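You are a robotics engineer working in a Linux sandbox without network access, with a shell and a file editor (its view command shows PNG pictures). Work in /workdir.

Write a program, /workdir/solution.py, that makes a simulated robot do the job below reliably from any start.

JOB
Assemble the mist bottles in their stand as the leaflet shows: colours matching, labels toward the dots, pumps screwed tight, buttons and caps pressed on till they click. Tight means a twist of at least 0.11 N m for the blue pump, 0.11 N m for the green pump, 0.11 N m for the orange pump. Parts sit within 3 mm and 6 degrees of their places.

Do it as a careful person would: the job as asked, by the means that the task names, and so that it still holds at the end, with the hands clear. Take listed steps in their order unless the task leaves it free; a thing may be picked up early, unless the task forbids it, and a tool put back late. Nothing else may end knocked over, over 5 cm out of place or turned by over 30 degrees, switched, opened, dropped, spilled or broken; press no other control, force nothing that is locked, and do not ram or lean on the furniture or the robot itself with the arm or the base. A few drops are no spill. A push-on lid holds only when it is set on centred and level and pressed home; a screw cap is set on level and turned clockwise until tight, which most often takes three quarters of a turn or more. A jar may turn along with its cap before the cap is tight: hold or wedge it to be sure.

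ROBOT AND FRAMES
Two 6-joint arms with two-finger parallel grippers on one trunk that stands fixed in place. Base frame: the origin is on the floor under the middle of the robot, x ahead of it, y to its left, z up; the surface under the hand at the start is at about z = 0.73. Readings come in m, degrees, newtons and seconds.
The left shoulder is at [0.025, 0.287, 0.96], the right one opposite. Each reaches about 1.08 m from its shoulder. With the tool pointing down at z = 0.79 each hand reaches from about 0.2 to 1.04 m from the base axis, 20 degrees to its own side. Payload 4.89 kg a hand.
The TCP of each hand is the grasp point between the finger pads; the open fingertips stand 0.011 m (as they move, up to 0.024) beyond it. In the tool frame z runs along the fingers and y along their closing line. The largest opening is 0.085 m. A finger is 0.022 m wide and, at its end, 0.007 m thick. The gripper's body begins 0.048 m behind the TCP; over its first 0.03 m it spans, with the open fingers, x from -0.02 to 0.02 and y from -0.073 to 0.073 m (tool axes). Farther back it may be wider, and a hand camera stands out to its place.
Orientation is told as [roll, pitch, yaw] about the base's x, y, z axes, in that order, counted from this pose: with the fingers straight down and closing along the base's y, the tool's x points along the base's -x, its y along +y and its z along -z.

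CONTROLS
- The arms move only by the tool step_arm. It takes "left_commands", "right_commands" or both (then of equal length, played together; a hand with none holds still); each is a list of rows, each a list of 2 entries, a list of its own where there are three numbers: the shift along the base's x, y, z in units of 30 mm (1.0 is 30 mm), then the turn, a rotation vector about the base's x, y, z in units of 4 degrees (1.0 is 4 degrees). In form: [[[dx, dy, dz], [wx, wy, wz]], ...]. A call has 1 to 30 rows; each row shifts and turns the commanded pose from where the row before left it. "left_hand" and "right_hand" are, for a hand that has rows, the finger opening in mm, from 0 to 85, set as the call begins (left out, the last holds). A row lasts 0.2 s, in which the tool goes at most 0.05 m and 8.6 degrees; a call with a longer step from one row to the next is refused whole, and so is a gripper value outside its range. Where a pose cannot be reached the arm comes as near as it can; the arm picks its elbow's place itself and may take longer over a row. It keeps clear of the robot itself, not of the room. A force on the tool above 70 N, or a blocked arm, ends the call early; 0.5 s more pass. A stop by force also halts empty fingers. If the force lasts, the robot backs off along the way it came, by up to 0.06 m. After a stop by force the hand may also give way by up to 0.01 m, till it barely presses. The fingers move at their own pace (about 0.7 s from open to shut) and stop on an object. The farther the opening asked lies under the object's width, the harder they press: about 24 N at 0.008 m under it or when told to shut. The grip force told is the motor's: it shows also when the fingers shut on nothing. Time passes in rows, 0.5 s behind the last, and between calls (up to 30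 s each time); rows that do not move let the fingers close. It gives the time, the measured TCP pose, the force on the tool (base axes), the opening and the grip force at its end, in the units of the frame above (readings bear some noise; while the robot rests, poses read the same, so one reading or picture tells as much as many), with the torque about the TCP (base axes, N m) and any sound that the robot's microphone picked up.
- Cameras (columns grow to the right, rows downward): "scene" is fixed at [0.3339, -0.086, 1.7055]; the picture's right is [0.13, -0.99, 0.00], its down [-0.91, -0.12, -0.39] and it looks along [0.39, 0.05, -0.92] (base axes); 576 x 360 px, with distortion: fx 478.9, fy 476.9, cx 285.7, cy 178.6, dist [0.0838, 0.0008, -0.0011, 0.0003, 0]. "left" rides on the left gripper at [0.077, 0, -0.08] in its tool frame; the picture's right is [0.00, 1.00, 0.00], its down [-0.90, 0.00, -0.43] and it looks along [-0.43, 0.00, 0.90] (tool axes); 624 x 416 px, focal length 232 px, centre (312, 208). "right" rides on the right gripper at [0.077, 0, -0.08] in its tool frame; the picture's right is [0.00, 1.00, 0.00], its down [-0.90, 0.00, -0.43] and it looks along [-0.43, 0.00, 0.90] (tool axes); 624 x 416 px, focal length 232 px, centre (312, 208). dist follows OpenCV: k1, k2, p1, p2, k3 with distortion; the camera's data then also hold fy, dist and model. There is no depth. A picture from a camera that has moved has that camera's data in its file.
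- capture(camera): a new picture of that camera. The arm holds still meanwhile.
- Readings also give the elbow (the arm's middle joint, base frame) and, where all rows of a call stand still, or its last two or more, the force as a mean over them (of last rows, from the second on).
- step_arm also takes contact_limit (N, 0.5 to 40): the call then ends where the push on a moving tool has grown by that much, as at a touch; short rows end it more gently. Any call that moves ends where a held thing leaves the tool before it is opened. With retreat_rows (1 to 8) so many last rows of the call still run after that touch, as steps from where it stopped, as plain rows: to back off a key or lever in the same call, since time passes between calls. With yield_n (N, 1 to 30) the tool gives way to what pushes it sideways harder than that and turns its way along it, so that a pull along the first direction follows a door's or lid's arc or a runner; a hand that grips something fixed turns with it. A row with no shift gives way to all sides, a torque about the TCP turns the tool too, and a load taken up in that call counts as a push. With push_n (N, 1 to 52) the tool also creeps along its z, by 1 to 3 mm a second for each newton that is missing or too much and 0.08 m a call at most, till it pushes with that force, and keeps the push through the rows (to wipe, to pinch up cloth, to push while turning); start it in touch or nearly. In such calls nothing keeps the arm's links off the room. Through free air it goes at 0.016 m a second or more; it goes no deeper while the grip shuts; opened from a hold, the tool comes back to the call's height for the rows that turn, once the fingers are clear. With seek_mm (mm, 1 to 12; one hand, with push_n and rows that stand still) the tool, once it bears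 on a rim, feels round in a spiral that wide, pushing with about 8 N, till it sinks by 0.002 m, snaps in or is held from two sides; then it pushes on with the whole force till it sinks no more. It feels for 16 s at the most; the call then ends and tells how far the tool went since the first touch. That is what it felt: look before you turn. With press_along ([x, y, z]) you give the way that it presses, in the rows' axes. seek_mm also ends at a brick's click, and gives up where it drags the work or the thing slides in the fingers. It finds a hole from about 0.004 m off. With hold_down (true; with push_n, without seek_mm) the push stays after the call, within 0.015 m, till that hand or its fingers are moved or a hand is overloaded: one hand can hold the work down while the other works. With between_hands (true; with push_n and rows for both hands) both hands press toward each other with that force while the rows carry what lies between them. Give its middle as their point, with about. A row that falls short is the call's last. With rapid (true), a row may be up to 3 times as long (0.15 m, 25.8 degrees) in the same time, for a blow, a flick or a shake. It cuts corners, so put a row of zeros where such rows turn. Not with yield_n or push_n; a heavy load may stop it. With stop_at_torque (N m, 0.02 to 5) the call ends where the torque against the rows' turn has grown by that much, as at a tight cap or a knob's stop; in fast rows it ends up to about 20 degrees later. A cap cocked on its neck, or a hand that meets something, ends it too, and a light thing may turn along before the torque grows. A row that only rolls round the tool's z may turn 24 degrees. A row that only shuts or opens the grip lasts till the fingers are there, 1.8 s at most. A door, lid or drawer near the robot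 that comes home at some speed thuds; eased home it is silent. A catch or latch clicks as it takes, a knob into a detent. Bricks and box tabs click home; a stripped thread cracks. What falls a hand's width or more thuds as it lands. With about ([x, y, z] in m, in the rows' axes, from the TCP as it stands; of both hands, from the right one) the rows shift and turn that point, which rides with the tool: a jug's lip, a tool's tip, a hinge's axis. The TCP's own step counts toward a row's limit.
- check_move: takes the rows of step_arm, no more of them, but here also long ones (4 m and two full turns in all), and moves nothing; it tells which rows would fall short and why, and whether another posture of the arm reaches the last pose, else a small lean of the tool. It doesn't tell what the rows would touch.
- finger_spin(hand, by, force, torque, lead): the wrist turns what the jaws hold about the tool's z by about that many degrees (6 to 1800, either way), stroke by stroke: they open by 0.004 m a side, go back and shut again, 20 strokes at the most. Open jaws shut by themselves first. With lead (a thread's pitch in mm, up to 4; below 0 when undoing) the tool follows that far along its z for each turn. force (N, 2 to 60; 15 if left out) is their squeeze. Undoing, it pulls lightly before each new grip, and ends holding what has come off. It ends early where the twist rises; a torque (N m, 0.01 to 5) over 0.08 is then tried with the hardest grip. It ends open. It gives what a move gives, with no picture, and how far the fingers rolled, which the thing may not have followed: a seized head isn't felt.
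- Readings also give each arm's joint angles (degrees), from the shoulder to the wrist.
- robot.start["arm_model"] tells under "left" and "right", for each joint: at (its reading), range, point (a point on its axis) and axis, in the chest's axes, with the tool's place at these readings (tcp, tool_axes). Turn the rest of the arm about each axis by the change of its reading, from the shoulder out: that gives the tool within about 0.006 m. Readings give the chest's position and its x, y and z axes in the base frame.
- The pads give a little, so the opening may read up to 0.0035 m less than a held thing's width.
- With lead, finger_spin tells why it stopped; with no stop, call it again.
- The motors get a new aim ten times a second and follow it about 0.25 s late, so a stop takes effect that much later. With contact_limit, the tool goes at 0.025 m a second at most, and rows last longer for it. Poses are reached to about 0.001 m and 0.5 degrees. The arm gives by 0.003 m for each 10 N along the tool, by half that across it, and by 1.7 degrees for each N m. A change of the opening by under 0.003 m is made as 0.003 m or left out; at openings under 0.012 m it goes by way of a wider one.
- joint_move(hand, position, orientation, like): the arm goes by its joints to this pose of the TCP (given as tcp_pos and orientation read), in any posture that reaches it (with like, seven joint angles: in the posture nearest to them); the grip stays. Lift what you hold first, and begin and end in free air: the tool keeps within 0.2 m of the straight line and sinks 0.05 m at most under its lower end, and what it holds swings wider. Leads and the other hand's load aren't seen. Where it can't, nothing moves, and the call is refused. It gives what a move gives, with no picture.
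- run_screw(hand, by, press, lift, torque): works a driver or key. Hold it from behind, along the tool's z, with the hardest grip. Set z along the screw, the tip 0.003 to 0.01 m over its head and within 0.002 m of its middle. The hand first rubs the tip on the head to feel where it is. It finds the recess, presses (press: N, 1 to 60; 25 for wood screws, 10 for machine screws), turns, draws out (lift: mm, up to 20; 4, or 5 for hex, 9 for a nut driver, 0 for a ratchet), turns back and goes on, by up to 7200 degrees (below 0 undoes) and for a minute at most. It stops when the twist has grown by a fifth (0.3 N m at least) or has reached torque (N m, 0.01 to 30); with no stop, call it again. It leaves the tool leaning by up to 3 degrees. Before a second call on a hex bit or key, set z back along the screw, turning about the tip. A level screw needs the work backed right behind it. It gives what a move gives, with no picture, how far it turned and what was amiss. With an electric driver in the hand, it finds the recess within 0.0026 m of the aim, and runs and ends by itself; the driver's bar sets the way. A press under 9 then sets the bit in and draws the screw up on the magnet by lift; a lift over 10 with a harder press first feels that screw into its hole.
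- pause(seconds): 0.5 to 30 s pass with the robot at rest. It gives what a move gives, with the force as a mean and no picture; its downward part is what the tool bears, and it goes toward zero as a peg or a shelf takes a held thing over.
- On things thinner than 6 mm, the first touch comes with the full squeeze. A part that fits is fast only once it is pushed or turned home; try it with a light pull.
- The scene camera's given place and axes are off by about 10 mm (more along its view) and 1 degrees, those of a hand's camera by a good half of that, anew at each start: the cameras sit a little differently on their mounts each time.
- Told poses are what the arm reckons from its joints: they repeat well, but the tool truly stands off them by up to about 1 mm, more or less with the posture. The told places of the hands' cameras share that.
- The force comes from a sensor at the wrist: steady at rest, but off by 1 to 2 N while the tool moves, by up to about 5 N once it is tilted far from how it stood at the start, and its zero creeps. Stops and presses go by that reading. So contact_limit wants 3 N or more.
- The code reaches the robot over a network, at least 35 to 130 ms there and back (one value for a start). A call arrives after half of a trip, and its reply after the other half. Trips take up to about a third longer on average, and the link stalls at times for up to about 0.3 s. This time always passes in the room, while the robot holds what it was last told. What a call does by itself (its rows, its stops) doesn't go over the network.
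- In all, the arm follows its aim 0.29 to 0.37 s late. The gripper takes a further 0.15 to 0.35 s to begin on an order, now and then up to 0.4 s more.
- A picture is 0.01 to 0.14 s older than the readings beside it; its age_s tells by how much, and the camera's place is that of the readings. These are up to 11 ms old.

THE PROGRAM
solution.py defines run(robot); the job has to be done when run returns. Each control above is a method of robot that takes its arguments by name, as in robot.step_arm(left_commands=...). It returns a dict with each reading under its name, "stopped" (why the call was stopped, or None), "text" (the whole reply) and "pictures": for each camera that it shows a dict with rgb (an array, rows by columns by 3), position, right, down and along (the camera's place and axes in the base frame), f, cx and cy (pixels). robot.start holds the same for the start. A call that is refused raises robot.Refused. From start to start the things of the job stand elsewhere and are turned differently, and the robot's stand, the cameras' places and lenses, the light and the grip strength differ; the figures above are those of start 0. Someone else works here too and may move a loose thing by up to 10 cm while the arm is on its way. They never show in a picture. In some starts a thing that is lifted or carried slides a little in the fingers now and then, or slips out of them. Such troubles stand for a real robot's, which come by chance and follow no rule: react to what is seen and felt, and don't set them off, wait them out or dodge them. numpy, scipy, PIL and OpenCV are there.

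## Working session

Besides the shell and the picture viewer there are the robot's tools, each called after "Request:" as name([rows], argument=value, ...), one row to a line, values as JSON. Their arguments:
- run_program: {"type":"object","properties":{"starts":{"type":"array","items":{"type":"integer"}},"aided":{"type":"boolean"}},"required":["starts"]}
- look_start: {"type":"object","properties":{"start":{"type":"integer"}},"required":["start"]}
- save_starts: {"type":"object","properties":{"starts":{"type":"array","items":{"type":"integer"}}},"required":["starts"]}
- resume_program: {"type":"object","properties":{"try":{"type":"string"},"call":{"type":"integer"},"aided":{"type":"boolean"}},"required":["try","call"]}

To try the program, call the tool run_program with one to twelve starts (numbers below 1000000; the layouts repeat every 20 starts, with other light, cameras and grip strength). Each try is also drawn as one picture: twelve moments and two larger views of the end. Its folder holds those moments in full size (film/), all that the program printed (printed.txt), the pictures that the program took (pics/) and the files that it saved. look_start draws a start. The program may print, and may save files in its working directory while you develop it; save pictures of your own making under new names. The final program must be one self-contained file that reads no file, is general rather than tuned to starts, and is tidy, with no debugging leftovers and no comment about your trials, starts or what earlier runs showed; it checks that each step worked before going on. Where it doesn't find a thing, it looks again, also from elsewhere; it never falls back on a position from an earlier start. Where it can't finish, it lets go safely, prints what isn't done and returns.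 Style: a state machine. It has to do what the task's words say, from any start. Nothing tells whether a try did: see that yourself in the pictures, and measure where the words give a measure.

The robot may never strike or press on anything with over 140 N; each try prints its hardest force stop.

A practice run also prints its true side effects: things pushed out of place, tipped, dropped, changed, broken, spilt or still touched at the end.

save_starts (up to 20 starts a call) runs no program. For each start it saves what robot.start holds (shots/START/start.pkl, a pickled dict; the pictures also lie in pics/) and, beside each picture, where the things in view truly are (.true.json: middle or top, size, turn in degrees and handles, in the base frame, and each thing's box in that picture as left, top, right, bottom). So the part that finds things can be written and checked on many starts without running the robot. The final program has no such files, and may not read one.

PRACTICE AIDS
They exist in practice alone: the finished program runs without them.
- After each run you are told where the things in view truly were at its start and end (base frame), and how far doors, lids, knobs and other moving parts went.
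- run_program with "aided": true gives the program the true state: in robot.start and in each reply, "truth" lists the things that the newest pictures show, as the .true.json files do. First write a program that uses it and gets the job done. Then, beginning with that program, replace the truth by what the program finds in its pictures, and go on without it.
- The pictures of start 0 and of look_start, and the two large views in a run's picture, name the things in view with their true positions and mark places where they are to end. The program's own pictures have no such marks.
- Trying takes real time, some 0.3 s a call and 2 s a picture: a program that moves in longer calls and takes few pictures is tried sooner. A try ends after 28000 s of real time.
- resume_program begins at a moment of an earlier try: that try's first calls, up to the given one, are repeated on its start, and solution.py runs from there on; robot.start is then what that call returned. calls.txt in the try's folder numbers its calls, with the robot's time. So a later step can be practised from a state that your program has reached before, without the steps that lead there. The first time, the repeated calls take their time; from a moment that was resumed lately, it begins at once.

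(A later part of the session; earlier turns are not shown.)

```bash
cd /workdir/dev; cat src/40_arm.py src/50_vision.py
```

```text
# ---------------------------------------------------------------------------------------- the arms

UPPER_ARM, FOREARM = 425.0, 392.0
WRIST_BACK, WRIST_OFFSET, WRIST_LINK = 242.0, 134.0, 100.0
REACH = (260.0, 800.0)
CROSS_REACH = 260.0           # of the wrist into the other arm's half
SPIN_LIMIT = 165.0
FULL_OPENING = 85.0
SQUEEZE = 8.0
TOUCH_FORCE = 5.0
CAMERA = shift(77, 0, -80) @ turn(Y, -np.degrees(np.arcsin(0.43))) @ turn(Z, 90.0)
HOUSING = np.array([box(40, 44, (-200, -80)), box((-57, -30), 20, (-122, -79)),
                    box((30, 102), 18, (-125, -77)), box(45, 45, (-300, -142))])


def fingertip(opening):
    """How far the fingertips stand beyond the TCP."""
    return np.sqrt(56.9 ** 2 - (opening / 2 - 5.59) ** 2) - 32.2


def finger_boxes(opening):
    inner, tip = opening / 2, fingertip(opening)
    boxes = [box(20, 63 + 0.12 * opening, (-100, -46)), box(20, inner + 20, (-62, -28))]
    for side in (-1, 1):
        for half_x, outer, near, far in ((11, 7, 0, 38), (11, 13, 5, 45), (14, 20, 30, 45),
                                         (14, 32, 37, 70)):
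            span = side * np.array([inner, inner + outer])
            boxes.append(box(half_x, span, (tip - far, tip - near)))
    return np.array(boxes)


class Arm:
    """One arm with its hand and camera: where it can go, and the commands that take it there."""

    def __init__(self, robot, name):
        self.robot, self.name = robot, name
        self.side = 1 if name == "left" else -1
        self.shoulder = 1000 * np.array(robot.start["chest position"]) + (60, 420 * self.side, 0)
        self.reply = robot.start
        self.offset = np.zeros(3)     # makes the places of its camera agree with the other arm's
        self.bias = np.zeros(3)       # of the told TCP against the one that the pictures imply
        self.aim = self.measured()
        self.opening = FULL_OPENING
        self.mount = np.eye(4)        # the true camera in the frame of the told one
        self.board_colour = None
        self.load = None              # the part in the hand
        self.hold = None              # its pose in the tool frame
        self.way_out = None           # where to back off to while the hand is among things
        self.clicked = False          # whether the part in the hand has been heard to click
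        self.holding_down = False
        self.jolts = 0                # stops by force

    def read(self, name):
        return np.array(self.reply[f"{self.name}_{name}"], float)

    def measured(self):
        roll, pitch, yaw = self.read("orientation")
        return tool_pose(1000 * self.read("tcp_pos") - self.bias, yaw, pitch, roll)

    def jaw_gap(self):
        return 1000 * float(self.read("opening"))

    def wrist(self, positions, fingers):
        """The wrist's centre, the normal of the arm's plane and the middle wrist joint's axis."""
        centre = positions - WRIST_BACK * fingers
        out = centre - self.shoulder
        offset = np.arcsin(np.minimum(WRIST_OFFSET / length(out[..., :2]), 1))
        azimuth = np.arctan2(out[..., 1], out[..., 0]) + self.side * offset
        normal = np.stack([-np.sin(azimuth), np.cos(azimuth), 0 * azimuth], -1)
        return centre, normal, unit(np.cross(fingers, normal))

    def spin(self, tools):
        """The angle of the last joint."""
        _, _, forward = self.wrist(place(tools), axis(tools))
        sine, cosine = ((forward * axis(tools, k)).sum(-1) for k in (1, 0))
        return np.degrees(np.arctan2(-sine, -cosine))

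    def reaches(self, tools):
        centre, normal, forward = self.wrist(place(tools), axis(tools))
        span = length(centre - WRIST_LINK * forward + self.side * WRIST_OFFSET * normal
                      - self.shoulder)
        return ((span > REACH[0]) & (span < REACH[1]) & (np.abs(self.spin(tools)) < SPIN_LIMIT)
                & (np.abs((axis(tools) * normal).sum(-1)) < 0.9)
                & (self.side * centre[..., 1] > -CROSS_REACH))

    def body(self, tools, opening=None, extra=NO_BOXES):
        """The boxes of the hand and the links for each tool pose; extra ones ride on the tool."""
        opening = self.opening if opening is None else opening
        hand = tools[:, None] @ np.concatenate([finger_boxes(opening), HOUSING, extra])
        centre, normal, forward = self.wrist(place(tools), axis(tools))
        outward = self.side * WRIST_OFFSET * normal
        knee = centre - WRIST_LINK * forward
        line = knee + outward - self.shoulder
        span = length(line)[:, None]
        along = np.minimum((span ** 2 + UPPER_ARM ** 2 - FOREARM ** 2) / (2 * span), UPPER_ARM)
        elbow = (self.shoulder + along * unit(line)
                 + np.sqrt(UPPER_ARM ** 2 - along ** 2) * np.cross(unit(line), normal))
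        links = [beam(centre, knee, normal, 50), beam(knee, knee + outward, forward, 50),
                 beam(knee + outward, elbow, normal, 50),
                 beam(self.shoulder - outward, elbow - outward, normal, 62)]
        return np.concatenate([hand, np.stack(links, 1)], 1)

    def load_boxes(self):
        return NO_BOXES if self.load is None else self.hold @ self.load.kind.boxes

    def path(self, start, goal, step, angle):
        """Tool poses on a straight line, along which the last joint turns evenly."""
        spins = self.spin(start), self.spin(goal)
        swing = np.degrees(np.arccos(np.clip(axis(start) @ axis(goal), -1, 1)))
        count = max(length(place(goal) - place(start)) / step,
                    np.hypot(swing, spins[1] - spins[0]) / angle, 1)
        for count in itertools.count(int(np.ceil(count))):
            share = np.linspace(0, 1, count + 1)[:, None]
            positions = place(start) + share * (place(goal) - place(start))
            fingers = unit(axis(start) + share * (axis(goal) - axis(start)))
            forward = self.wrist(positions, fingers)[2]
            spin = np.radians(spins[0] + share * (spins[1] - spins[0]))
            x = -np.cos(spin) * forward + np.sin(spin) * np.cross(fingers, forward)
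            tools = frame(positions, np.stack([x, np.cross(fingers, x), fingers], -1))
            if angle_between(tools[1:], tools[:-1]).max() <= angle or count > 300:
                return tools[1:]

    def step(self, tools, **options):
        """One call that takes the commanded pose through the given ones."""
        before = np.concatenate([self.aim[None], tools[:-1]])
        turns = Rotation.from_matrix((tools @ inv(before))[:, :3, :3]).as_rotvec(degrees=True)
        rows = np.stack([(place(tools) - place(before)) / 30, turns / 4], 1)
        self.reply = self.robot.step_arm(**{f"{self.name}_commands": rows.tolist()}, **options)
        self.aim = tools[-1]
        self.clicked |= any(word in str(self.reply.get("heard")) for word in ("snap", "click"))
        self.jolts += "passed its limit" in str(self.reply["stopped"])
        return self.reply["stopped"]

    def move(self, *stops, opening=None, step=45.0, settle=0):
        """Go through the stops in free air."""
        options, tools, last = {}, [], self.aim
        if opening is not None:
            options[f"{self.name}_hand"] = self.opening = float(opening)
        for stop in stops:
            tools += [last] * bool(tools) + list(self.path(last, stop, step, 8.0))
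            last = stop
        tools += [last] * settle
        for first in range(0, len(tools), 30):
            stopped = self.step(np.array(tools[first:first + 30]), **options)
            if stopped:
                self.aim = self.measured()
                raise Setback(f"the {self.name} arm was stopped: {stopped}")
        if length(place(self.measured()) - place(last)) > 12:
            self.aim = self.measured()
            raise Setback(f"the {self.name} arm did not arrive")

    def feel(self, goal, force=TOUCH_FORCE, step=4.0):
        """Go slowly on a straight line until something is touched; tell the way that is left."""
        way = unit(place(goal) - place(self.aim))
        at_rest = self.read("contact_force")
        left = (place(goal) - place(self.aim)) @ way
        while left > 0.3:
            stopped = self.step(self.path(self.aim, goal, step, 2.0)[:30], contact_limit=force)
            before, left = left, (place(goal) - place(self.aim)) @ way
            if stopped:
                left = (place(goal) - place(self.measured())) @ way
                self.aim = frame(place(goal) - left * way, goal[:3, :3])
                if "as much as was asked" not in stopped:
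                    raise Setback(f"the {self.name} arm was stopped: {stopped}")
                pressing = length(self.read("contact_force") - at_rest) > force / 2
                if pressing or self.clicked or before - left < 1:
                    return left
        return 0.0

    def push(self, force, **options):
        """Press straight down with the given force."""
        self.step(np.array([self.aim] * 5), push_n=force, press_along=[0, 0, -1], **options)
        self.aim = frame(place(self.measured()), self.aim[:3, :3])
        self.holding_down = options.get("hold_down", False)

    def set_jaws(self, opening):
        self.step(self.aim[None], **{f"{self.name}_hand": float(opening)})
        self.opening = self.jaw_gap()

    def back_off(self):
        if self.holding_down:
            # The commanded pose has sunk by as much as the arm gives.
            self.step(np.array([shift(0, 0, 22) @ self.aim] * 2))
            self.aim, self.holding_down = self.measured(), False
        if self.way_out is not None:
            way_out, self.way_out = self.way_out, None
            self.move(way_out)

    def tighten(self, degrees):
        """Screw down what is between the jaws, stroke by stroke; tell whether it got tight."""
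        self.reply = self.robot.finger_spin(hand=self.name, by=degrees, lead=THREAD_LEAD,
                                            torque=TIGHT_TORQUE)
        self.aim, self.opening = self.measured(), self.jaw_gap()
        dev_note("screwed", self.reply["fingers rolled"])
        return "torque asked for" in self.reply["text"]


# ------------------------------------------------------------------------------------------ vision

# Twists (shift, turn) along which a fit may move a pose, each as long as the doubt about it.
SLIDE = np.diag([30.0, 30.0, 0.0, 0.0, 0.0, 30.0])
SLIDE_AND_RISE = np.diag([30.0, 30.0, 1.5, 0.0, 0.0, 30.0])
NUDGE = np.diag([1.0, 1.0, 0.5, 0.0, 0.0, 1.0])
ROAM = np.diag([30.0, 30.0, 6.0, 0.0, 0.0, 30.0])
TUMBLE = np.diag([30.0, 30.0, 5.0, 30.0, 30.0, 30.0])
PERCH = np.diag([1.0, 1.0, 6.0, 2.0, 2.0, 2.0])
MOUNT_DOUBT = np.diag([6.0, 6.0, 6.0, 1.0, 1.0, 1.0])

# points: model points; pulls: pixels across the edge for each mm that a point moves;
# offsets: pixels from the point to the edge that was found; weights: how clear that edge is
Edges = namedtuple("Edges", "points pulls offsets weights")


class View:
    """A picture of a hand's camera. Its screens are the boxes of the robot and what it holds."""

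    def __init__(self, arm, picture, screens):
        self.arm, self.rgb = arm, picture["rgb"]
        axes = np.c_[picture["right"], picture["down"], picture["along"]]
        self.told = frame(1000 * np.array(picture["position"]),
                          Rotation.from_matrix(axes).as_matrix())
        self.focal = picture["f"]
        self.centre = np.array([picture["cx"], picture["cy"]]) - 0.5
        self.screens = np.concatenate([self.tool @ finger_boxes(arm.jaw_gap()), screens])
        self.tone = cv2.GaussianBlur(np.sqrt(self.rgb.astype(np.float32)), (0, 0), 0.7)
        self.maps = {}

    def unscreened(self):
        view = copy.copy(self)
        view.screens = NO_BOXES
        return view

    @property
    def tool(self):
        return frame(self.arm.offset) @ self.told @ inv(CAMERA)

    @property
    def camera(self):
        return frame(self.arm.offset) @ self.told @ self.arm.mount

    @property
    def eye(self):
        return place(self.camera)

    def project(self, points):
        local = carry(inv(self.camera), points)
        return local[..., :2] / np.maximum(local[..., 2:], 1.0) * self.focal + self.centre

    def rays(self, pixels):
        pixels = np.atleast_2d(pixels)
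        local = np.c_[(pixels - self.centre) / self.focal, np.ones(len(pixels))]
        return unit(local) @ self.camera[:3, :3].T

    def on_level(self, pixels, z):
        rays = self.rays(pixels)
        return self.eye + rays * ((z - self.eye[2]) / np.minimum(rays[:, 2], -1e-3))[:, None]

    def sees(self, points, things=NO_BOXES, border=4):
        pixels = self.project(points)
        size = np.array(self.rgb.shape[1::-1])
        seen = ((pixels > border) & (pixels < size - 1 - border)).all(-1)
        seen &= (points - self.eye) @ axis(self.camera) > 20
        boxes = np.concatenate([self.screens, things])
        seen[seen] = ~hidden(self.eye, points[seen], boxes)
        return seen

    def chroma(self):
        """Log ratios of red and of blue to green, both zero on the board."""
        balance = 1.0 if self.arm.board_colour is None else self.arm.board_colour
        rgb = self.tone ** 2 / np.float32(balance) + 4
        return np.log(rgb[..., 0] / rgb[..., 1]), np.log(rgb[..., 2] / rgb[..., 1])

    def tint(self, colour):
        """For each pixel, how far it leans to a part's colour or the board's: 1 is clearly so."""
        if not self.maps:
            red, blue = self.chroma()
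            self.maps = {"blue": (blue - red / 2 - 0.1) / 0.4,
                         "green": (np.minimum(-red, 0.15 - blue) - 0.05) / 0.25,
                         "orange": (red - blue - 0.35) / 0.85,
                         "board": (1.4 - np.abs(red - blue) / 0.25).clip(0, 1)}
        return self.maps[colour]

    def likeness(self, colour):
        return self.tint(colour).clip(0, 1)

    def sample(self, image, pixels):
        grid = np.float32(np.atleast_2d(pixels))
        grid = grid if grid.ndim == 3 else grid[None]
        values = cv2.remap(image, grid, None, cv2.INTER_LINEAR, borderMode=cv2.BORDER_REPLICATE)
        return values.reshape(np.shape(pixels)[:-1] + image.shape[2:])

    def edges(self, points, normals, reach, colour=None):
        """Look for an edge along each normal; with a colour, for one where that colour ends."""
        if not len(points):
            return Edges(points, points, np.zeros(0), np.zeros(0))
        steps = np.arange(-2 * round(reach) - 6, 2 * round(reach) + 7) / 2
        pixels = self.project(points)
        line = pixels[:, None] + steps[:, None] * normals[:, None]
        tone = self.sample(self.tone, line)
        contrast = length(np.roll(tone, -1, 1) - np.roll(tone, 1, 1))
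        peak = (contrast >= np.roll(contrast, 1, 1)) & (contrast >= np.roll(contrast, -1, 1))
        clear = contrast / (contrast + 0.5) * ramp(contrast, 0.1, 0.3)
        if colour:
            tint = self.sample(self.tint(colour), line)
            tint = uniform_filter1d(0.6 * tint.clip(0, 1) + 0.4 * tint.clip(-2, 2), 3, 1)
            clear = clear * ramp(np.roll(tint, 4, 1) - np.roll(tint, -4, 1), 0.05, 0.5)
        merit = peak * clear * np.exp(-0.5 * (steps / reach) ** 2)
        row, best = np.arange(len(points)), 6 + merit[:, 6:-6].argmax(1)
        low, top, high = (contrast[row, best + k] for k in (-1, 0, 1))
        offsets = steps[best] + np.clip(0.25 * (high - low) / (2 * top - low - high + 1e-6), -1, 1)
        pulls = np.stack([((self.project(points + 0.1 * way) - pixels) * normals).sum(1) * 10
                          for way in (X, Y, Z)], 1)
        return Edges(points, pulls, offsets, (peak * clear)[row, best])

    def line_edges(self, points, tangents, reach, things=NO_BOXES, colour=None):
        """Edges along model lines that run anticlockwise, seen from above, round their face."""
        seen = self.sees(points, things)
        points = points[seen]
        along = unit(self.project(points + tangents[seen]) - self.project(points))
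        return self.edges(points, np.c_[-along[:, 1], along[:, 0]], reach, colour)

    def hull(self, points):
        """The outline of a convex solid: its corners, their pixels and the sides' normals."""
        pixels = self.project(points)
        order = cv2.convexHull(np.float32(pixels), returnPoints=False)[:, 0]
        sides = unit(np.roll(pixels[order], -1, 0) - pixels[order])
        return points[order], pixels[order], np.c_[sides[:, 1], -sides[:, 0]]

    def outside(self, points, solid):
        """Whether points show clear of the outline of a convex solid."""
        _, pixels, normals = self.hull(solid)
        return ((self.project(points)[:, None] - pixels) * normals).sum(-1).max(1) > 1.5

    def outline_edges(self, hulls, alike, reach, things, colour):
        """Edges along the outline of some convex solids, but not before others of their colour."""
        found = []
        for hull in hulls:
            points, pixels, normals = self.hull(hull)
            way = np.r_[0, np.cumsum(length(np.roll(pixels, -1, 0) - pixels))]
            at = np.arange(0.5, way[-1], max(way[-1] / 64, 2.0))
            side = np.searchsorted(way, at) - 1
            share = ((at - way[side]) / np.diff(way)[side])[:, None]
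            points = (1 - share) * points[side] + share * np.roll(points, -1, 0)[side]
            keep = self.sees(points, things)
            for other in hulls + alike:
                if other is not hull:
                    keep &= self.outside(points, other)
            found.append(self.edges(points[keep], normals[side][keep], reach, colour))
        return join(found)

    def blobs(self, colour, without=()):
        """Middle pixels and solid angles of the patches of a colour, but for the given solids."""
        mask = np.uint8(self.likeness(colour) > 0.55)
        for points in without:
            pixels = np.int32(np.clip(self.hull(points)[1], -5000, 5000).round())
            cv2.fillConvexPoly(mask, pixels, 0)
            cv2.polylines(mask, [pixels], True, 0, 5)
        middles, areas = np.zeros((0, 2)), []
        for contour in cv2.findContours(mask, cv2.RETR_EXTERNAL, cv2.CHAIN_APPROX_SIMPLE)[0]:
            hull = cv2.convexHull(contour)
            moments = cv2.moments(hull)
            if moments["m00"] > 15:
                middles = np.r_[middles, [(moments["m10"], moments["m01"])] / np.r_[moments["m00"]]]
                areas.append(moments["m00"] + cv2.arcLength(hull, True) / 2)
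        return middles, areas * (self.rays(middles) @ axis(self.camera)) ** 3 / self.focal ** 2


def join(edge_sets):
    return Edges(*map(np.concatenate, zip(*edge_sets)))


def leverage(edges, pivot):
    """Pixels across each edge for a shift by 1 mm and for a turn by 1 degree about the pivot."""
    return np.c_[edges.pulls, np.radians(np.cross(edges.points - pivot, edges.pulls))]


def solve(slopes, edges, reach, moved):
    """The robust least-squares step, in units of doubt, after those already moved."""
    step = np.zeros(len(moved))
    for scale in np.array([0.6, 0.4, 0.25, 0.25]) * reach:
        weights = edges.weights / (1 + ((edges.offsets - slopes @ step) / scale) ** 2) ** 2
        step = np.linalg.solve(slopes.T @ (weights[:, None] * slopes) + np.eye(len(step)),
                               slopes.T @ (weights * edges.offsets) - moved)
    return step


def support(edges):
    """The share of a model's edges that the pictures bear out."""
    slack = np.hypot(0.5, 0.45 * length(edges.pulls))
    fits = ramp(edges.weights, 0.05, 0.3) * np.exp(-0.5 * (edges.offsets / slack) ** 2)
    return fits.sum() / (len(fits) + 5)


def refine(pose, freedom, measure, reaches):
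    """Move a pose until its edges lie on the pictures'. Gives the pose and its support."""
    moved = np.zeros(len(freedom))
    for reach in reaches:
        edges = measure(pose, reach)
        step = solve(leverage(edges, place(pose)) @ freedom.T, edges, reach, moved)
        pose, moved = twisted(pose, step @ freedom), moved + step
    return pose, support(measure(pose, 2))


def rectangle(x, y, half, margin, count):
    """Points and tangents along a level rectangle, anticlockwise, but for its corners."""
    points, tangents = [], []
    for normal in (X, Y, -X, -Y):
        tangent = np.cross(Z, normal)
        along = np.linspace(-1, 1, count) * (np.abs(tangent[:2]) @ half - margin)
        points.append((x, y, 0) + normal * np.r_[half, 0] + along[:, None] * tangent)
        tangents.append(np.tile(tangent, (count, 1)))
    return np.concatenate(points), np.concatenate(tangents)


def stand_edges(view, pose, reach, things=NO_BOXES):
    lines = [rectangle(0, 0, STAND_HALF, 11, 20)]
    for slot in SLOTS:
        lines.append(rectangle(POCKET_X, slot, np.full(2, POCKET_HALF), 4, 6))
        lines.append((ring(DOT_RADIUS, 0, 16) + (DOT_X, slot, 0), np.cross(Z, ring(1, 0, 16))))
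    points, tangents = map(np.concatenate, zip(*lines))
    return view.line_edges(carry(pose, points), tangents @ pose[:3, :3].T, reach, things)


def fit_stand(views, pose, things=NO_BOXES, freedom=SLIDE_AND_RISE, reaches=(6, 4, 3, 2, 2)):
    def measure(pose, reach):
        return join([stand_edges(view, pose, reach, things) for view in views])
    return refine(pose, freedom, measure, reaches)


def check_stand(view, pose, things):
    """Fit a pose that should be right already. Its support is that of the weaker direction."""
    pose = fit_stand([view], pose, things, NUDGE, (2, 2, 2))[0]
    edges = stand_edges(view, pose, 2, things)
    lengthwise = np.abs(edges.pulls @ axis(pose, 0)) > np.abs(edges.pulls @ axis(pose, 1))
    return pose, min(support(Edges(*(field[some] for field in edges)))
                     for some in (lengthwise, ~lengthwise))


def find_stand(view, z, things=NO_BOXES):
    """Try the poses that a blue and a green dot suggest. Gives the best one and its support."""
    dots = {}
    for colour in ("blue", "green"):
        middles, angles = view.blobs(colour)
        points = view.on_level(middles, z)
        areas = angles * length(points - view.eye) ** 3 / abs(view.eye[2] - z)
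        dots[colour] = points[np.abs(np.log(areas / (np.pi * DOT_RADIUS ** 2))) < 0.8]
    best = None, 0.0
    for blue, green in itertools.product(dots["blue"], dots["green"]):
        for at_blue, at_green in itertools.permutations(SLOTS, 2):
            if abs(length(blue - green) / abs(at_blue - at_green) - 1) < 0.12:
                y = unit((blue - green) / (at_blue - at_green))
                pose = frame((blue + green) / 2, np.c_[np.cross(y, Z), y, Z])
                pose = pose @ shift(-DOT_X, -(at_blue + at_green) / 2, 0)
                best = max(best, fit_stand([view], pose, things, ROAM), key=lambda fit: fit[1])
    return best


def read_dots(views, stand):
    """For each colour, the slot whose dot has it."""
    def merit(colour, slot):
        points = carry(stand, ring(3, 0, 6) + (DOT_X, slot, 0))
        return sum(view.sample(view.likeness(colour), view.project(points)).mean()
                   for view in views if view.sees(points).all())
    order = max(itertools.permutations(SLOTS), key=lambda order: sum(map(merit, COLOURS, order)))
    return dict(zip(COLOURS, order))


def seek_stand(view, guess, things=NO_BOXES):
    """Fit the stand by its dots or from ever farther round a guess, till a fit is borne out."""
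    best = find_stand(view, guess[2, 3], things)
    for offset in sorted(itertools.product(range(-30, 31, 10), repeat=2), key=np.linalg.norm):
        if best[1] < 0.75:
            fit = fit_stand([view], shift(*offset, 0) @ guess, things, ROAM, (8, 5, 3, 2))
            best = max(fit, best, key=lambda fit: fit[1])
    return best


def calibrate(arm, views, stand):
    """Find the camera's true place on its hand; tell the stand's pose and how many views agree."""
    fits = [(view, *seek_stand(view, stand)) for view in views]
    fits = [fit for fit in fits if fit[2] > 0.55]
    if not fits:
        return stand, 0
    views, apparent, _ = zip(*fits)
    moved = np.zeros(12)
    for reach in (12, 6, 4, 3, 2, 2):
        found, slopes = [], []
        for view, pose in zip(views, apparent):
            edges = stand_edges(view, pose, 3)
            way = edges.points - carry(stand @ inv(pose), edges.points)
            found.append(edges._replace(offsets=edges.offsets + (edges.pulls * way).sum(1)))
            to_camera = np.kron(np.eye(2), view.camera[:3, :3])
            slopes.append(np.c_[leverage(edges, place(stand)) @ SLIDE_AND_RISE,
                                -leverage(edges, view.eye) @ to_camera @ MOUNT_DOUBT])
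        step = solve(np.concatenate(slopes), join(found), reach, moved)
        moved += step
        stand = twisted(stand, step[:6] @ SLIDE_AND_RISE)
        arm.mount = arm.mount @ twisted(np.eye(4), step[6:] @ MOUNT_DOUBT)
        apparent = [stand] * len(views)
    return stand, sum(support(stand_edges(view, stand, 2)) > 0.55 for view in views)


def find_board(views):
    """Slide the board's front and side edges over a map of where wood gives way to grey."""
    cell, z = 4.0, TABLE_Z + BOARD_THICKNESS
    cells = place(shift(*np.mgrid[200:1100:cell, -700:700:cell], z))
    half_x, half_y = np.int32(np.round(BOARD_HALF / cell))
    merit = np.zeros(cells.shape[:2])
    for view in views:
        red, blue = view.chroma()
        warmth = view.sample(red - blue, view.project(cells))
        warmth[~view.sees(cells)] = np.nan
        fall_x, fall_y = (np.nan_to_num(np.roll(warmth, 2, k) - np.roll(warmth, -2, k))
                          .clip(-0.3, 0.3) for k in (0, 1))
        front = uniform_filter1d(fall_x, 2 * half_y, 1) * half_y
        side = uniform_filter1d(fall_y, 2 * half_x, 0) * half_x
        merit += np.roll(front, half_x, 0) + np.roll(side, half_y, 1) - np.roll(side, -half_y, 1)
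    merit = gaussian_filter(merit, 1.5)
    best = np.unravel_index(merit.argmax(), merit.shape)
    return frame(cells[best]) if merit[best] > 0.05 * (half_x + half_y) else None


def board_colour(view, board):
    points = carry(board, place(shift(*np.mgrid[-140:141:7, -310:311:7], 0)).reshape(-1, 3))
    rgb = view.sample(view.tone, view.project(points[view.sees(points)])) ** 2 + 1
    return np.median(rgb / rgb[:, 1:2], 0)


def fit_board(views, pose, things):
    points, tangents = rectangle(0, 0, BOARD_HALF, 10, 40)

    def outline(view, pose, reach):
        top, along = carry(pose, points), tangents @ pose[:3, :3].T
        side_shows = ((view.eye - top) * np.cross(along, Z)).sum(1, keepdims=True) > 0
        rim = top - side_shows * BOARD_THICKNESS * Z
        return view.line_edges(rim, along, reach, things, "board")

    return refine(pose, SLIDE, lambda pose, reach: join([outline(view, pose, reach)
                                                         for view in views]), (12, 8, 4, 2, 2))
```

```bash
cd /workdir/dev; cat src/60_parts.py src/70_planning.py
```

```text
# ------------------------------------------------------------------------------- finding the parts

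BORNE_OUT, WELL_BORNE_OUT = 0.35, 0.5       # shares of a part's outline
OUTLINE_LAG = 1.5                           # rounded edges make a held part seem this much farther


def resting_poses(kind):
    """Ways in which a part can rest on a level surface through the origin."""
    lying = shift(0, 0, kind.radius) @ turn(Y, 90.0)
    standing = shift(0, 0, kind.half_length)
    if kind is PUMP:
        return list(turn(Z, np.arange(0, 360, 45.0)) @ lying)
    if kind is BOTTLE:
        return [*(turn(Z, np.arange(0, 90, 22.5)) @ standing),
                *(turn(Z, np.arange(0, 360, 30.0)) @ lying)]
    return [standing, *(turn(Z, np.arange(0, 180, 30.0)) @ lying)]


class Finder:
    """Finds one part in some views."""

    def __init__(self, world, part, views):
        self.world, self.part, self.kind, self.views = world, part, part.kind, views
        self.things = world.things([part])
        self.alike = world.same_colour(part)

    def measure(self, pose, reach):
        hulls = [carry(pose, hull) for hull in self.kind.hulls]
        return join([view.outline_edges(hulls, self.alike, reach, self.things, self.part.colour)
                     for view in self.views])

    def fill(self, view, points):
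        """How much of the part's colour a view shows at some points; None if it can't tell."""
        seen = view.sees(points, self.things)
        if seen.mean() < 0.7:
            return None
        return view.sample(view.likeness(self.part.colour), view.project(points[seen])).mean()

    def is_gone(self, pose):
        """Whether the newest view that shows a pose's place finds it empty."""
        points = carry(pose, self.kind.hulls[0] * 0.8)
        fills = [self.fill(view, points) for view in self.views
                 if length(view.eye - place(pose)) < 400]
        fills = [fill for fill in fills if fill is not None]
        return bool(fills) and fills[-1] < 0.25

    def ground(self, points):
        """The height of what a part would rest on at each point."""
        heights = self.world.height(points)
        for top in (self.world.board @ RACK[0], self.world.stand @ STAND):
            local = carry(inv(top), points)
            over = (np.abs(local[:, :2]) < 1).all(1) & (local[:, 2] > 1)
            heights[over] = top[2, 3] + top[2, 2]
        return heights

    def hints(self):
        """Places that patches of the right colour and size point to, with the views that agree."""
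        world, kind = self.world, self.kind
        levels = world.board[2, 3] + np.array([-BOARD_THICKNESS, 0, STAND_HEIGHT, 88])
        heights = {kind.radius, kind.half_length + 2}
        blobs = [view.blobs(self.part.colour, self.alike) for view in self.views]
        points = [np.zeros((0, 3))]
        for view, (middles, _) in zip(self.views, blobs):
            for level, height in itertools.product(levels, heights) if len(middles) else ():
                found = view.on_level(middles, level + height)
                points.append(found[np.abs(self.ground(found) - level) < 3])
        points = np.concatenate(points)
        local = carry(inv(world.board @ TABLE), points)
        points = points[(np.abs(local[:, :2]) < 1).all(1)]
        agree = np.zeros((len(points), len(self.views)))
        for index, (view, (middles, angles)) in enumerate(zip(self.views, blobs)):
            if not len(points):
                break
            away = length(points - view.eye)[:, None]
            miss = length(unit(points - view.eye)[:, None] - view.rays(middles)) * away
            areas = angles * away ** 2
            size = np.maximum(np.log(kind.areas[0] / areas), np.log(areas / kind.areas[1]))
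            match = np.exp(-(miss / (0.6 * kind.radius + 1)) ** 2 - (size.clip(0) / 0.5) ** 2)
            seen = view.sees(points, self.things) & (away[:, 0] < 550)
            agree[:, index] = seen * match.max(1, initial=0)
            likeness = cv2.dilate(view.likeness(self.part.colour), np.ones((7, 7)))
            empty = view.sample(likeness, view.project(points)) < 0.3
            agree[seen & empty & (agree[:, index] < 0.1), :index] *= 0.3
        hints = []
        for best in np.argsort(-agree.sum(1)):
            if agree[best].max() > 0.3 and all(length(points[best] - point) > 2 * kind.radius
                                               for point, _ in hints):
                views = [view for view, vote in zip(self.views, agree[best]) if vote > 0.15]
                hints.append((points[best], views))
        return hints[:3]

    def reaches(self, point):
        size = self.views[0].focal * self.kind.radius / min(length(view.eye - point)
                                                           for view in self.views)
        return np.maximum(np.array([0.7, 0.5, 0.3, 0.15, 0]) * size, 2)

    def settle(self, pose, freedom, reaches):
        """Refine a pose. It has no support if it ends up inside something."""
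        pose, backing = refine(pose, freedom, self.measure, reaches)
        loose = [part for part in self.world.parts if not part.mounted]
        gap = clearance(pose @ self.kind.boxes[None, :1], self.world.things(loose))[0]
        return pose, backing * (gap > -8)

    def fit_at(self, point, freedom=SLIDE):
        """The resting pose near a point that the views bear out best, and its support."""
        floor = shift(point[0], point[1], self.ground(point[None])[0])
        starts = [floor @ pose for pose in resting_poses(self.kind)]
        if self.kind is PUMP and floor[2, 3] > self.world.board[2, 3] + STAND_HEIGHT + 10:
            starts = [floor @ shift(0, 0, PUMP.half_length)]
        starts = [pose for pose in starts if pose[2, 3] > point[2] - 18] or starts
        reaches = self.reaches(point)
        fits = [self.settle(pose, SLIDE, reaches[:3]) for pose in starts]
        fits.sort(key=lambda fit: -fit[1])
        fits = [self.settle(pose, freedom, reaches[2:]) for pose, _ in fits[:3]]
        seat = self.world.seat(self.part)
        if length(place(seat) - point) < 25:
            fits += [refine(shift(0, 0, rise) @ seat, PERCH, self.measure, reaches[2:])
                     for rise in (0, 4, 8, 12)]
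        return max(fits, key=lambda fit: fit[1])

    def fit_leaning(self, point):
        """Like fit_at, for a part that may lean on something."""
        starts = frame(point) @ turn(Z, np.arange(0, 360, 45.0)) @ turn(Y, 55.0)
        if self.kind in (BOTTLE, PUMP):
            starts = [*starts, *(starts @ turn(Y, 60.0))]
        reaches = self.reaches(point)
        fits = [self.settle(pose, TUMBLE, np.repeat(reaches[:3], 2)) for pose in starts]
        return self.settle(max(fits, key=lambda fit: fit[1])[0], TUMBLE, reaches[2:])

    def fit(self, point, freedom=SLIDE):
        """The best pose near a point, at rest or else leaning, and its support."""
        pose, backing = self.fit_at(point, freedom)
        if 0.1 < backing < WELL_BORNE_OUT and len(self.views) > 1 and not self.part.laid:
            leaning, more = self.fit_leaning(point)
            if more > backing + 0.15:
                return leaning, more
        return pose, backing

    def follow(self, pose, rise=0.0):
        """Fit a pose that is nearly known. Gives it and its support, or None if it is hidden."""
        turns = self.kind.square or 5 < slant(pose) < 175
        if len(self.measure(pose, 2).weights) < 16:
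            return pose, None
        return refine(pose, np.diag([3, 3, rise, 0, 0, 5 * turns]), self.measure, (5, 3, 2, 2))

    def slid_hold(self, hold):
        """The part's pose in the tool frame if it is clearly no longer the given one, else None."""
        tool = self.views[0].tool
        x, y, z = tool[:3, :3].T
        freedom = np.array([(*x, 0, 0, 0), (*z, 0, 0, 0), (0, 0, 0, *y)])
        unmoved = refine(tool @ hold, 0.5 * freedom, self.measure, (2, 2))[1]
        if unmoved > WELL_BORNE_OUT:
            slides = shift((0, 0, 0, 0, 3, -3), 0, (0, -3, 3, 6, 0, 0))
        else:
            slides = shift(*np.meshgrid(np.arange(-8, 9, 4), 0, np.arange(-6, 22, 3)))
        starts = tool @ slides.reshape(-1, 4, 4) @ hold
        pose, backing = max((refine(start, 2 * freedom, self.measure, (4, 3, 2, 2))
                             for start in starts), key=lambda fit: fit[1])
        dev_note("load", unmoved, backing, place(inv(tool) @ pose - hold))
        if backing < max(unmoved + 0.2, 0.45):
            return None
        return inv(tool) @ frame(OUTLINE_LAG * unit(self.views[0].eye - place(pose))) @ pose

    def inspect(self):
        """Whether the part is seen to sit right on the stand, and its pose if it is there."""
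        seat = self.part.pose
        pose, backing = self.follow(seat, rise=6.0)
        dev_note("inspect", self.part.name, place(pose - seat), backing)
        if backing is not None and backing < BORNE_OUT:
            return False, None
        labelled = self.kind is not BOTTLE or self.label_mark(self.views[0], pose) > -0.2
        return labelled and pose[2, 3] - seat[2, 3] < 2.5, pose

    def search(self):
        """The merit and the pose of the best fit in all the views; no pose if there is none."""
        best, hints = (0.0, None), self.hints()
        for fit, (point, views) in itertools.product((Finder.fit_at, Finder.fit_leaning), hints):
            leaning = fit is Finder.fit_leaning
            if leaning and (best[0] > 0.5 or len(views) < 2):
                continue
            nearest = sorted(views, key=lambda view: length(view.eye - point))[:3]
            pose, backing = fit(Finder(self.world, self.part, nearest), point)
            raised = self.ground(point[None])[0] > self.world.board[2, 3] + 10
            usual = raised == (self.kind is PUMP) and not leaning
            merit = backing - 0.3 / len(views) + 0.15 * usual
            if merit > max(best[0], 0.35) and not self.is_gone(pose):
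                best = merit, pose
        return best

    def face_colours(self, view, face, spots):
        """How squarely a view shows a face, and the colours at spots on it and which are seen."""
        spots = carry(face, spots)
        return (ramp(axis(face) @ unit(view.eye - place(face)), 0.15, 0.4),
                view.sample(view.tone, view.project(spots)) ** 2 + 2, view.sees(spots, self.things))

    def label_mark(self, view, pose):
        """How clearly a view shows a bottle's label where a pose has it (1), or none there (-1)."""
        spots = shift(*np.meshgrid(np.add.outer(LABEL_SPAN, (-4, 4)), np.arange(-10, 11)), 0)
        face = pose @ turn(Y, -90.0) @ shift(0, 0, BOTTLE.radius)
        weight, rgb, seen = self.face_colours(view, face, place(spots))
        levels = np.log(rgb.min(-1))
        steps = [(levels[:, inside] - levels[:, outside])[seen[:, inside] & seen[:, outside]]
                 for inside, outside in ((1, 0), (2, 3))]
        clear = [ramp(np.median(step), 0.12, 0.42) if len(step) > 10 else 0.5 for step in steps]
        return weight * (2 * np.mean(clear) - 1)

    def hole_mark(self, view, pose):
        """The same for a button's or a cap's hole: no disc near its place is free of edges."""
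        spokes = np.stack([ring(self.kind.bore - less, 0, 48) for less in np.linspace(0, 2, 9)], 1)
        discs = spokes + np.r_[[ORIGIN], ring(1, 0, 8)][:, None, None]
        face = pose @ turn(Y, 180.0) @ shift(0, 0, self.kind.half_length)
        weight, rgb, seen = self.face_colours(view, face, np.concatenate(discs))
        seen = seen.reshape(discs.shape[:3]).all((0, 2))
        levels = uniform_filter1d(np.log(rgb.sum(-1)).reshape(discs.shape[:3]), 5, 1, mode="wrap")
        steps = np.abs(levels[:, seen, 4:] - levels[:, seen, :-4]).max(-1)
        clear = ramp(np.median(steps, 1).min(), 0.055, 0.135) if seen.mean() > 0.5 else 0.5
        return weight * (2 * clear - 1)

    def neck_mark(self, view, pose):
        """The same for the narrow end of a bottle or a pump."""
        body, neck = (carry(pose, hull) for hull in self.kind.hulls)
        spots = (neck + neck.mean(0)) / 2
        clear = view.outside(spots, body) & view.sees(spots, self.things)
        likeness = view.sample(view.likeness(self.part.colour), view.project(spots))
        return np.mean(clear * (2 * likeness - 1))

    def orient(self, pose):
        """Turn a pose so that the label, the hole or the neck is where the views show it.

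        Gives the pose, how sure that is, and the directions from which a look would tell more.
        """
        flips = turn(Y, np.array([0.0, 180.0]))
        if self.kind.bore:
            mark, facings = self.hole_mark, -axis(pose @ flips)
        elif slant(pose) > 20:
            mark, facings = self.neck_mark, np.cross(Z, axis(pose @ flips))
        elif self.kind is BOTTLE:
            flips = turn(Z, np.arange(0, 360, 90.0))
            mark, facings = self.label_mark, -axis(pose @ flips, 0)
        else:
            return pose, np.inf, np.zeros((0, 3))
        marks = np.zeros((len(self.views), len(flips)))
        for row, view in zip(marks, self.views):
            apparent = refine(pose, NUDGE, Finder(self.world, self.part, [view]).measure, (3, 2))[0]
            row[:] = [mark(view, apparent @ flip) for flip in flips]
        votes = marks.sum(0) + 0.2 * (np.arange(len(flips)) == 0)
        best, second = np.argsort(-votes)[:2]
        unseen = (np.abs(marks).sum(0) < 0.5) & (facings[:, 2] > -0.5)
        return pose @ flips[best], (marks[:, best] - marks[:, second]).sum(), facings[unseen]


# ---------------------------------------------------------------------------------------- planning

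ROUTE_MARGIN, THING_MARGIN, FLOOR_MARGIN = 10.0, 2.5, 0.8
APPROACH = 45.0     # straight way of the fingers to a grasp and back
HOVER = 12.0        # room under a part that waits over its place
PLAY = 10.0         # by which the jaws open wider than a part
TIGHT_PLAY = 6.0    # the same where there is little room
BRACING_OPENING = 20.0
DEPTHS = (1.5, 3.0, 4.5, 7.0, 9.5)
# Heights and setbacks toward the robot at which a route may cross over.
CROSSINGS = ((0, 0), (840, 0), (870, 0), (900, 0), (940, 0), (990, 0), (900, 70), (870, -30),
             (960, 100), (960, -50), (1030, 60), (1080, 150))
VIEW_TURNS = np.array([tool_pose(ORIGIN, yaw, pitch, roll) for yaw in range(-180, 180, 30)
                       for pitch in (-45, -25, -5, 15, 30) for roll in (-28, 0, 28)])
VIEW_SPOTS = unit(np.array([(0, -0.12, 1), (0, -0.45, 1), (-0.5, -0.15, 1), (0.5, -0.15, 1)]))

# hold: the part's pose in the tool frame; width: between the pads; opening: of the jaws on their
# way in; draw: straight way back with the part; direct: whether it goes to its seat, or is first
# set down for a better grasp
Plan = namedtuple("Plan", "hold width opening draw direct")


class Planner:
    """Chooses routes, viewpoints and grasps for one arm that keep clear of all that is known."""

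    def __init__(self, world, arm, other, failures=0):
        """After failures it makes do with less room, and may brush a loose button or cap aside."""
        self.world, self.arm, self.other = world, arm, other
        self.play = TIGHT_PLAY if failures else PLAY
        self.brush = np.clip(2.0 * failures - 1, 0, 12)
        self.margin, self.grain = (THING_MARGIN, 15.0) if failures < 2 else (0.1, 7.5)

    def other_arm(self):
        return self.other.body(self.other.aim[None], extra=self.other.load_boxes())[0]

    def obstacles(self):
        return np.concatenate([self.world.floor(), self.world.things(), self.other_arm()])

    def is_free(self, tools, opening, margin):
        bodies = self.arm.body(tools, opening, self.arm.load_boxes())
        hazards = np.concatenate([self.obstacles(), self.world.unknown_space()])
        return clearance(bodies, hazards, margin + 1) > margin

    def route(self, goal, opening, margin=ROUTE_MARGIN):
        """Stops that lead to the goal as low as the margin allows, or None."""
        arm, start, hazards = self.arm, self.arm.aim, (self.obstacles(), self.world.unknown_space())
        for level, back in CROSSINGS:
            stops = [start]
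            for end in (start, goal):
                if level > end[2, 3] + 2 or back:
                    stops.append(shift(-back, 0, max(level - end[2, 3], 0)) @ end)
            stops.append(goal)
            tools = np.concatenate([start[None]] + [arm.path(a, b, 12.0, 4.0)
                                                    for a, b in zip(stops, stops[1:])])
            if not arm.reaches(tools[3:]).all():
                continue
            way = np.cumsum(np.r_[0, length(np.diff(place(tools), axis=0))
                                  + 2 * angle_between(tools[1:], tools[:-1])])
            bodies = arm.body(tools, opening, arm.load_boxes())
            gaps = np.array([clearance(bodies, boxes, margin + 5) for boxes in hazards])
            # The way may begin and end closer to things, as long as it leads away from them.
            needed = np.minimum(gaps[:, :1] + 0.08 * way, gaps[:, -1:] + 0.08 * (way[-1] - way)) - 2
            if (gaps >= np.minimum(needed, margin)).all():
                return stops[1:]
        return None

    def viewpoints(self, points, distances, cost, opening, without=()):
        """Tool poses from which the points can be seen, the best first.

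        cost rates the directions from the points to the camera.
        """
        arm, target = self.arm, points.mean(0)
        spots = carry(CAMERA, np.concatenate([VIEW_SPOTS * away for away in distances]))
        rotations = np.repeat(VIEW_TURNS[:, :3, :3], len(spots), 0)
        tools = frame(target - carry(VIEW_TURNS, spots).reshape(-1, 3), rotations)
        tools = tools[arm.reaches(tools)]
        eyes = place(tools @ CAMERA)
        costs = (cost(unit(eyes - target)) + length(eyes - target) / distances[0]
                 + 0.3 * (1 - (unit(target - eyes) * axis(tools @ CAMERA)).sum(1))
                 + np.abs(arm.spin(tools) - arm.spin(arm.aim)) / 600
                 + angle_between(tools, arm.aim) / 600)
        order = np.argsort(costs)[:700]
        tools, eyes, costs = tools[order], eyes[order], costs[order]
        free = self.is_free(tools, opening, 12.0)
        tools, eyes, costs = tools[free], eyes[free], costs[free]
        things = np.concatenate([self.world.things(without), self.other_arm()])
        covered = hidden(eyes[:, None], points, things)
        covered |= hidden(place(CAMERA), carry(inv(tools), points),
                          np.concatenate([finger_boxes(opening), arm.load_boxes()]))
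        covered = covered.mean(1)
        return [tools[k] for k in np.argsort(costs + 3 * covered) if covered[k] < 0.6]

    def room(self, tools, ways, opening, without, base=NO_BOXES, extra=NO_BOXES):
        """The least gap to things when each tool pose is shifted by each of the ways.

        It is negative where the arm can't reach, or where the hand would touch the floor or the
        base, to which it may come closer than to other things.
        """
        arm = self.arm
        light = [part for part in self.world.parts if part.kind.bore and not part.mounted]
        things = np.concatenate([self.world.things([*without, *light]), self.other_arm()])
        things = things[~np.isclose(things[:, None], base).all((2, 3)).any(1)]
        light = self.world.part_boxes([part for part in self.world.parts
                                       if part in without or part not in light])
        under = np.concatenate([self.world.floor(), base])
        gaps = np.where(clearance(arm.body(tools, opening), under, 2.0) < FLOOR_MARGIN, -1.0, 15.0)
        for way in ways:
            moved = frame(way) @ tools
            gaps[~arm.reaches(moved)] = -1.0
            live = gaps > 0
            bodies = arm.body(moved[live], opening, extra)
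            gaps[live] = np.min([gaps[live], clearance(bodies, things, 15.0),
                                 clearance(bodies, light, 15.0) + self.brush], 0)
        return gaps

    def seat_tool(self, part, hold, width):
        """The best tool pose for seating a part that is held so, and its cost; or None."""
        kind, world = part.kind, self.world
        spins = turn(Z, np.arange(0, 360, 360 if kind.square else 15))
        tools = world.seat(part) @ spins @ inv(hold)
        ways = [Z * rise for rise in np.linspace(0, kind.entry + HOVER, 6)]
        gaps = self.room(tools, ways, width + PLAY, [part], world.column(part))
        costs = (axis(tools, 0) @ axis(world.stand, 0) + np.abs(self.arm.spin(tools)) / 200
                 + 0.2 * (8 - gaps).clip(0))
        best = np.argmin(np.where(gaps > THING_MARGIN, costs, np.inf))
        return (tools[best], costs[best]) if gaps[best] > THING_MARGIN else None

    def free_spots(self, part):
        """Places on the board with room to work, the best first, and their costs."""
        world = self.world
        spots = place(world.board @ shift(*np.mgrid[-120:121:20, -280:281:20], 0)).reshape(-1, 3)
        room = clearance(frame(spots)[:, None] @ box(1, 1, (0, 120)), world.things([part]), 80.0)
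        costs = (length(spots - part.last_place) / 300 - room / 12
                 + (length(spots - self.arm.shoulder) - 680).clip(0) / 50)
        chosen = []
        for k in np.argsort(costs):
            if len(chosen) < 16 and (length(spots[chosen] - spots[k]) > 35).all():
                chosen.append(k)
        return spots[chosen], costs[chosen]

    def can_go_on(self, part, rests):
        """For poses in which a part might be left, whether the hand could then stand it up."""
        fingers = -unit(axis(rests) + 1.01 * Z)
        closing = unit(np.cross(Z, axis(rests) + 0.01 * axis(rests, 0)))
        closing = unit(np.cross(fingers, np.cross(closing, fingers)))
        tools = frame(place(rests) + part.kind.grip[0] * axis(rests) - 27 * fingers,
                      np.stack([np.cross(closing, fingers), closing, fingers], -1))
        ways, opening = [ORIGIN, -fingers * APPROACH], 2 * part.kind.radius + PLAY
        return np.any([self.room(tools @ turn(Z, spin), ways, opening, [part]) > 8
                       for spin in (0.0, 180.0)], 0)

    def rest_tool(self, part, hold, width, pitch):
        """The best tool pose for setting a part down with the tool so tilted, and its cost."""
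        spots, costs = self.free_spots(part)
        attitude = tool_pose(ORIGIN, 0.0, pitch)
        rest = attitude @ hold
        foot = np.r_[place(rest)[:2], carry(rest, part.kind.points)[:, 2].min()]
        turned = turn(Z, np.arange(0, 360, 30)) @ frame(-foot) @ attitude
        tools = (frame(spots)[:, None] @ turned).reshape(-1, 4, 4)
        ways = [ORIGIN, Z * HOVER * 2, -axis(tools) * APPROACH]
        gaps = self.room(tools, ways, width + PLAY, [part], extra=hold @ part.kind.boxes)
        costs = (np.repeat(costs - costs[0], len(turned)) + np.abs(self.arm.spin(tools)) / 200
                 + 0.3 * (15 - gaps))
        tools, costs = tools[gaps > 6], costs[gaps > 6]
        if not len(tools):
            return None
        costs += 5 * ~self.can_go_on(part, tools @ hold)
        return tools[costs.argmin()], costs.min()

    def grasps(self, part, across):
        """Tool poses that take a part across its axis or by its ends, their costs, the width."""
        kind, pose = part.kind, part.pose
        if across:
            lying = 5 < slant(pose) < 175 and not kind.square
            first = unit(np.cross(Z, axis(pose))) if lying else axis(pose, 0)
            angles = np.arange(0, 360, 90 if kind.square else self.grain)
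            closing = turn(axis(pose), angles)[:, :3, :3] @ first
        else:
            closing = np.array([axis(pose), -axis(pose)])
        closing = closing[np.abs(closing[:, 2]) < 0.52]
        # Flat ends need not be taken over their middle.
        width, short = (2 * kind.radius, 0) if across else (2 * kind.half_length, kind.radius - 3)
        down = unit(closing * closing[:, 2:] - Z)
        steepest = frame(ORIGIN, np.stack([np.cross(closing, down), closing, down], -1))
        along, deepest = kind.grip
        way, tilt, along, aside, depth = np.array(list(itertools.product(
            range(len(closing)), np.arange(-60, 61, self.grain / 2), {along, 0.6 * along},
            (0, -2.5, 2.5, -5, 5), [d for d in DEPTHS if d <= deepest]))).reshape(-1, 5).T
        tools = (frame(place(pose) + along[:, None] * axis(pose)) @ steepest[np.int32(way)]
                 @ turn(Y, tilt) @ shift(aside, 0, depth - short - fingertip(width)))
        costs = (np.abs(tilt) / 40 + 3 * np.abs(tools[:, 2, 1]) + 0.15 * np.abs(aside)
                 - 2.5 * np.log(np.minimum(depth, 11 - np.abs(aside)))
                 + np.abs(self.arm.spin(tools)) / 250
                 + (along if slant(pose) > 45 else -along) / 20)
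        innermost = carry(inv(tools) @ pose, kind.points)[..., 2].min(1)
        closed = clearance(tools[:, None] @ finger_boxes(width), self.world.floor(), 2.0)
        keep = self.arm.reaches(tools) & (innermost > -26) & (closed >= FLOOR_MARGIN)
        return tools[keep], costs[keep], width

    @staticmethod
    def endings(part, holds):
        """What may follow some grasps, the most useful first: seat the part, stand it up, lay it
        down, stand it on its head. Yields costs, and the tool's tilts for setting it down."""
        bend = np.degrees(np.arctan2(holds[:, 0, 2], -holds[:, 2, 2]))
        if abs(holds[0, 1, 2]) > 0.5:
            yield np.zeros((1, len(holds))), np.zeros((1, len(holds)))
            return
        # A pump can be seated at a slant of the tool, if it is sure to have lain level.
        limit = 50 if part.kind is PUMP and part.laid else 1
        yield np.where(np.abs(bend) < limit, np.abs(bend) / 20, np.inf)[None], None
        # A button is too short for a full quarter turn near the floor, but it rights itself.
        slack = np.array([0.0, 12.0, 24.0] if part.kind is BUTTON else [0.0])[:, None]
        for goal in {BOTTLE: (0, 90), PUMP: (90,)}.get(part.kind, (0, 90, 180)):
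            pitch = bend - np.where(bend < 0, -1, 1) * (goal + slack)
            yield np.where(np.abs(pitch) <= 62, np.abs(pitch) / 40 + slack / 12, np.inf), pitch

    def plan(self, part, aside=False):
        """The best way to take a part and to go on with it, or None."""
        for across in (True, False) if part.kind.bore else (True,):
            tools, costs, width = self.grasps(part, across)
            for extra, pitches in self.endings(part, inv(tools) @ part.pose) if len(tools) else ():
                if pitches is not None or not aside:
                    plan = self.best_plan(part, tools, width, costs + extra, pitches)
                    if plan:
                        return plan
        return None

    def best_plan(self, part, tools, width, costs, pitches):
        draw = PUMP.entry if part.kind is PUMP and slant(part.pose) <= 20 else APPROACH
        useful = np.isfinite(costs).any(0)
        ways = [-axis(tools[useful]) * back for back in np.linspace(0, draw, 4)]
        gaps = np.full(len(tools), -1.0)
        opening = width + self.play
        gaps[useful] = self.room(tools[useful], ways, opening, [part], self.world.beneath(part))
        costs = np.where(gaps > self.margin, costs + 0.4 * (10 - gaps).clip(0), np.inf)
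        plans, ends = [], {}
        for flat in np.argsort(costs, None)[:np.isfinite(costs).sum()]:
            option, k = np.unravel_index(flat, costs.shape)
            hold = inv(tools[k]) @ part.pose
            key = (option, *hold[:3, (0 if part.kind.square else 2):].round(1).ravel())
            if key not in ends:
                ends[key] = (self.seat_tool(part, hold, width) if pitches is None
                             else self.rest_tool(part, hold, width, pitches[option, k]))
            if ends[key]:
                plan = Plan(hold, width, opening, draw, pitches is None)
                plans.append((costs[option, k] + ends[key][1], plan))
            if len(plans) == 4 or len(ends) > 40:
                break
        return min(plans, key=lambda plan: plan[0])[1] if plans else None

    def resting_place(self, part, hold, width):
        """The most useful pose in which a part that is held so can be set down, or None."""
        for costs, pitches in self.endings(part, hold[None]):
            for option in np.nonzero(np.isfinite(costs[:, 0]))[0] if pitches is not None else ():
                end = self.rest_tool(part, hold, width, pitches[option, 0])
                if end:
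                    return end[0] @ hold
        return None

    def bracing_tools(self):
        """Tool poses, the best first, in which the fingertips press on the stand's front strip."""
        world, other = self.world, self.other
        x, y, yaw, pitch, spin = np.array(list(itertools.product(
            (-32, -28), np.arange(-77.5, 78, 15.5), (-40, -20, 0, 20, 40), (-55, -45, -35),
            (0, 180)))).T
        tools = world.stand @ tool_pose(np.c_[x, y, 0 * x], yaw, pitch) @ turn(Z, spin)
        tools = tools @ shift(np.where(spin, 11, -11), 0, -fingertip(BRACING_OPENING))
        stand = world.stand @ STAND[None]
        gaps = self.room(frame(2 * Z) @ tools, [ORIGIN, 25 * Z, 25 * Z - axis(tools) * APPROACH],
                         BRACING_OPENING, [], stand)
        swept = other.body(other.aim @ turn(Z, np.arange(0, 360, 30.0)), FULL_OPENING)[:, :-4]
        apart = clearance(self.arm.body(tools, BRACING_OPENING), swept.reshape(-1, 4, 4))
        overhang = 17 * np.abs(np.sin(np.radians(yaw))) - x - STAND_HALF[0]
        costs = (np.abs(self.arm.spin(tools)) / 200 + np.abs(yaw) / 60 + np.abs(y) / 60
                 + 0.3 * (8 - gaps).clip(0) + 0.05 * (40 - apart))
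        keep = (gaps > THING_MARGIN) & (apart > 12) & (overhang < -2)
        return tools[keep][np.argsort(costs[keep])]
```

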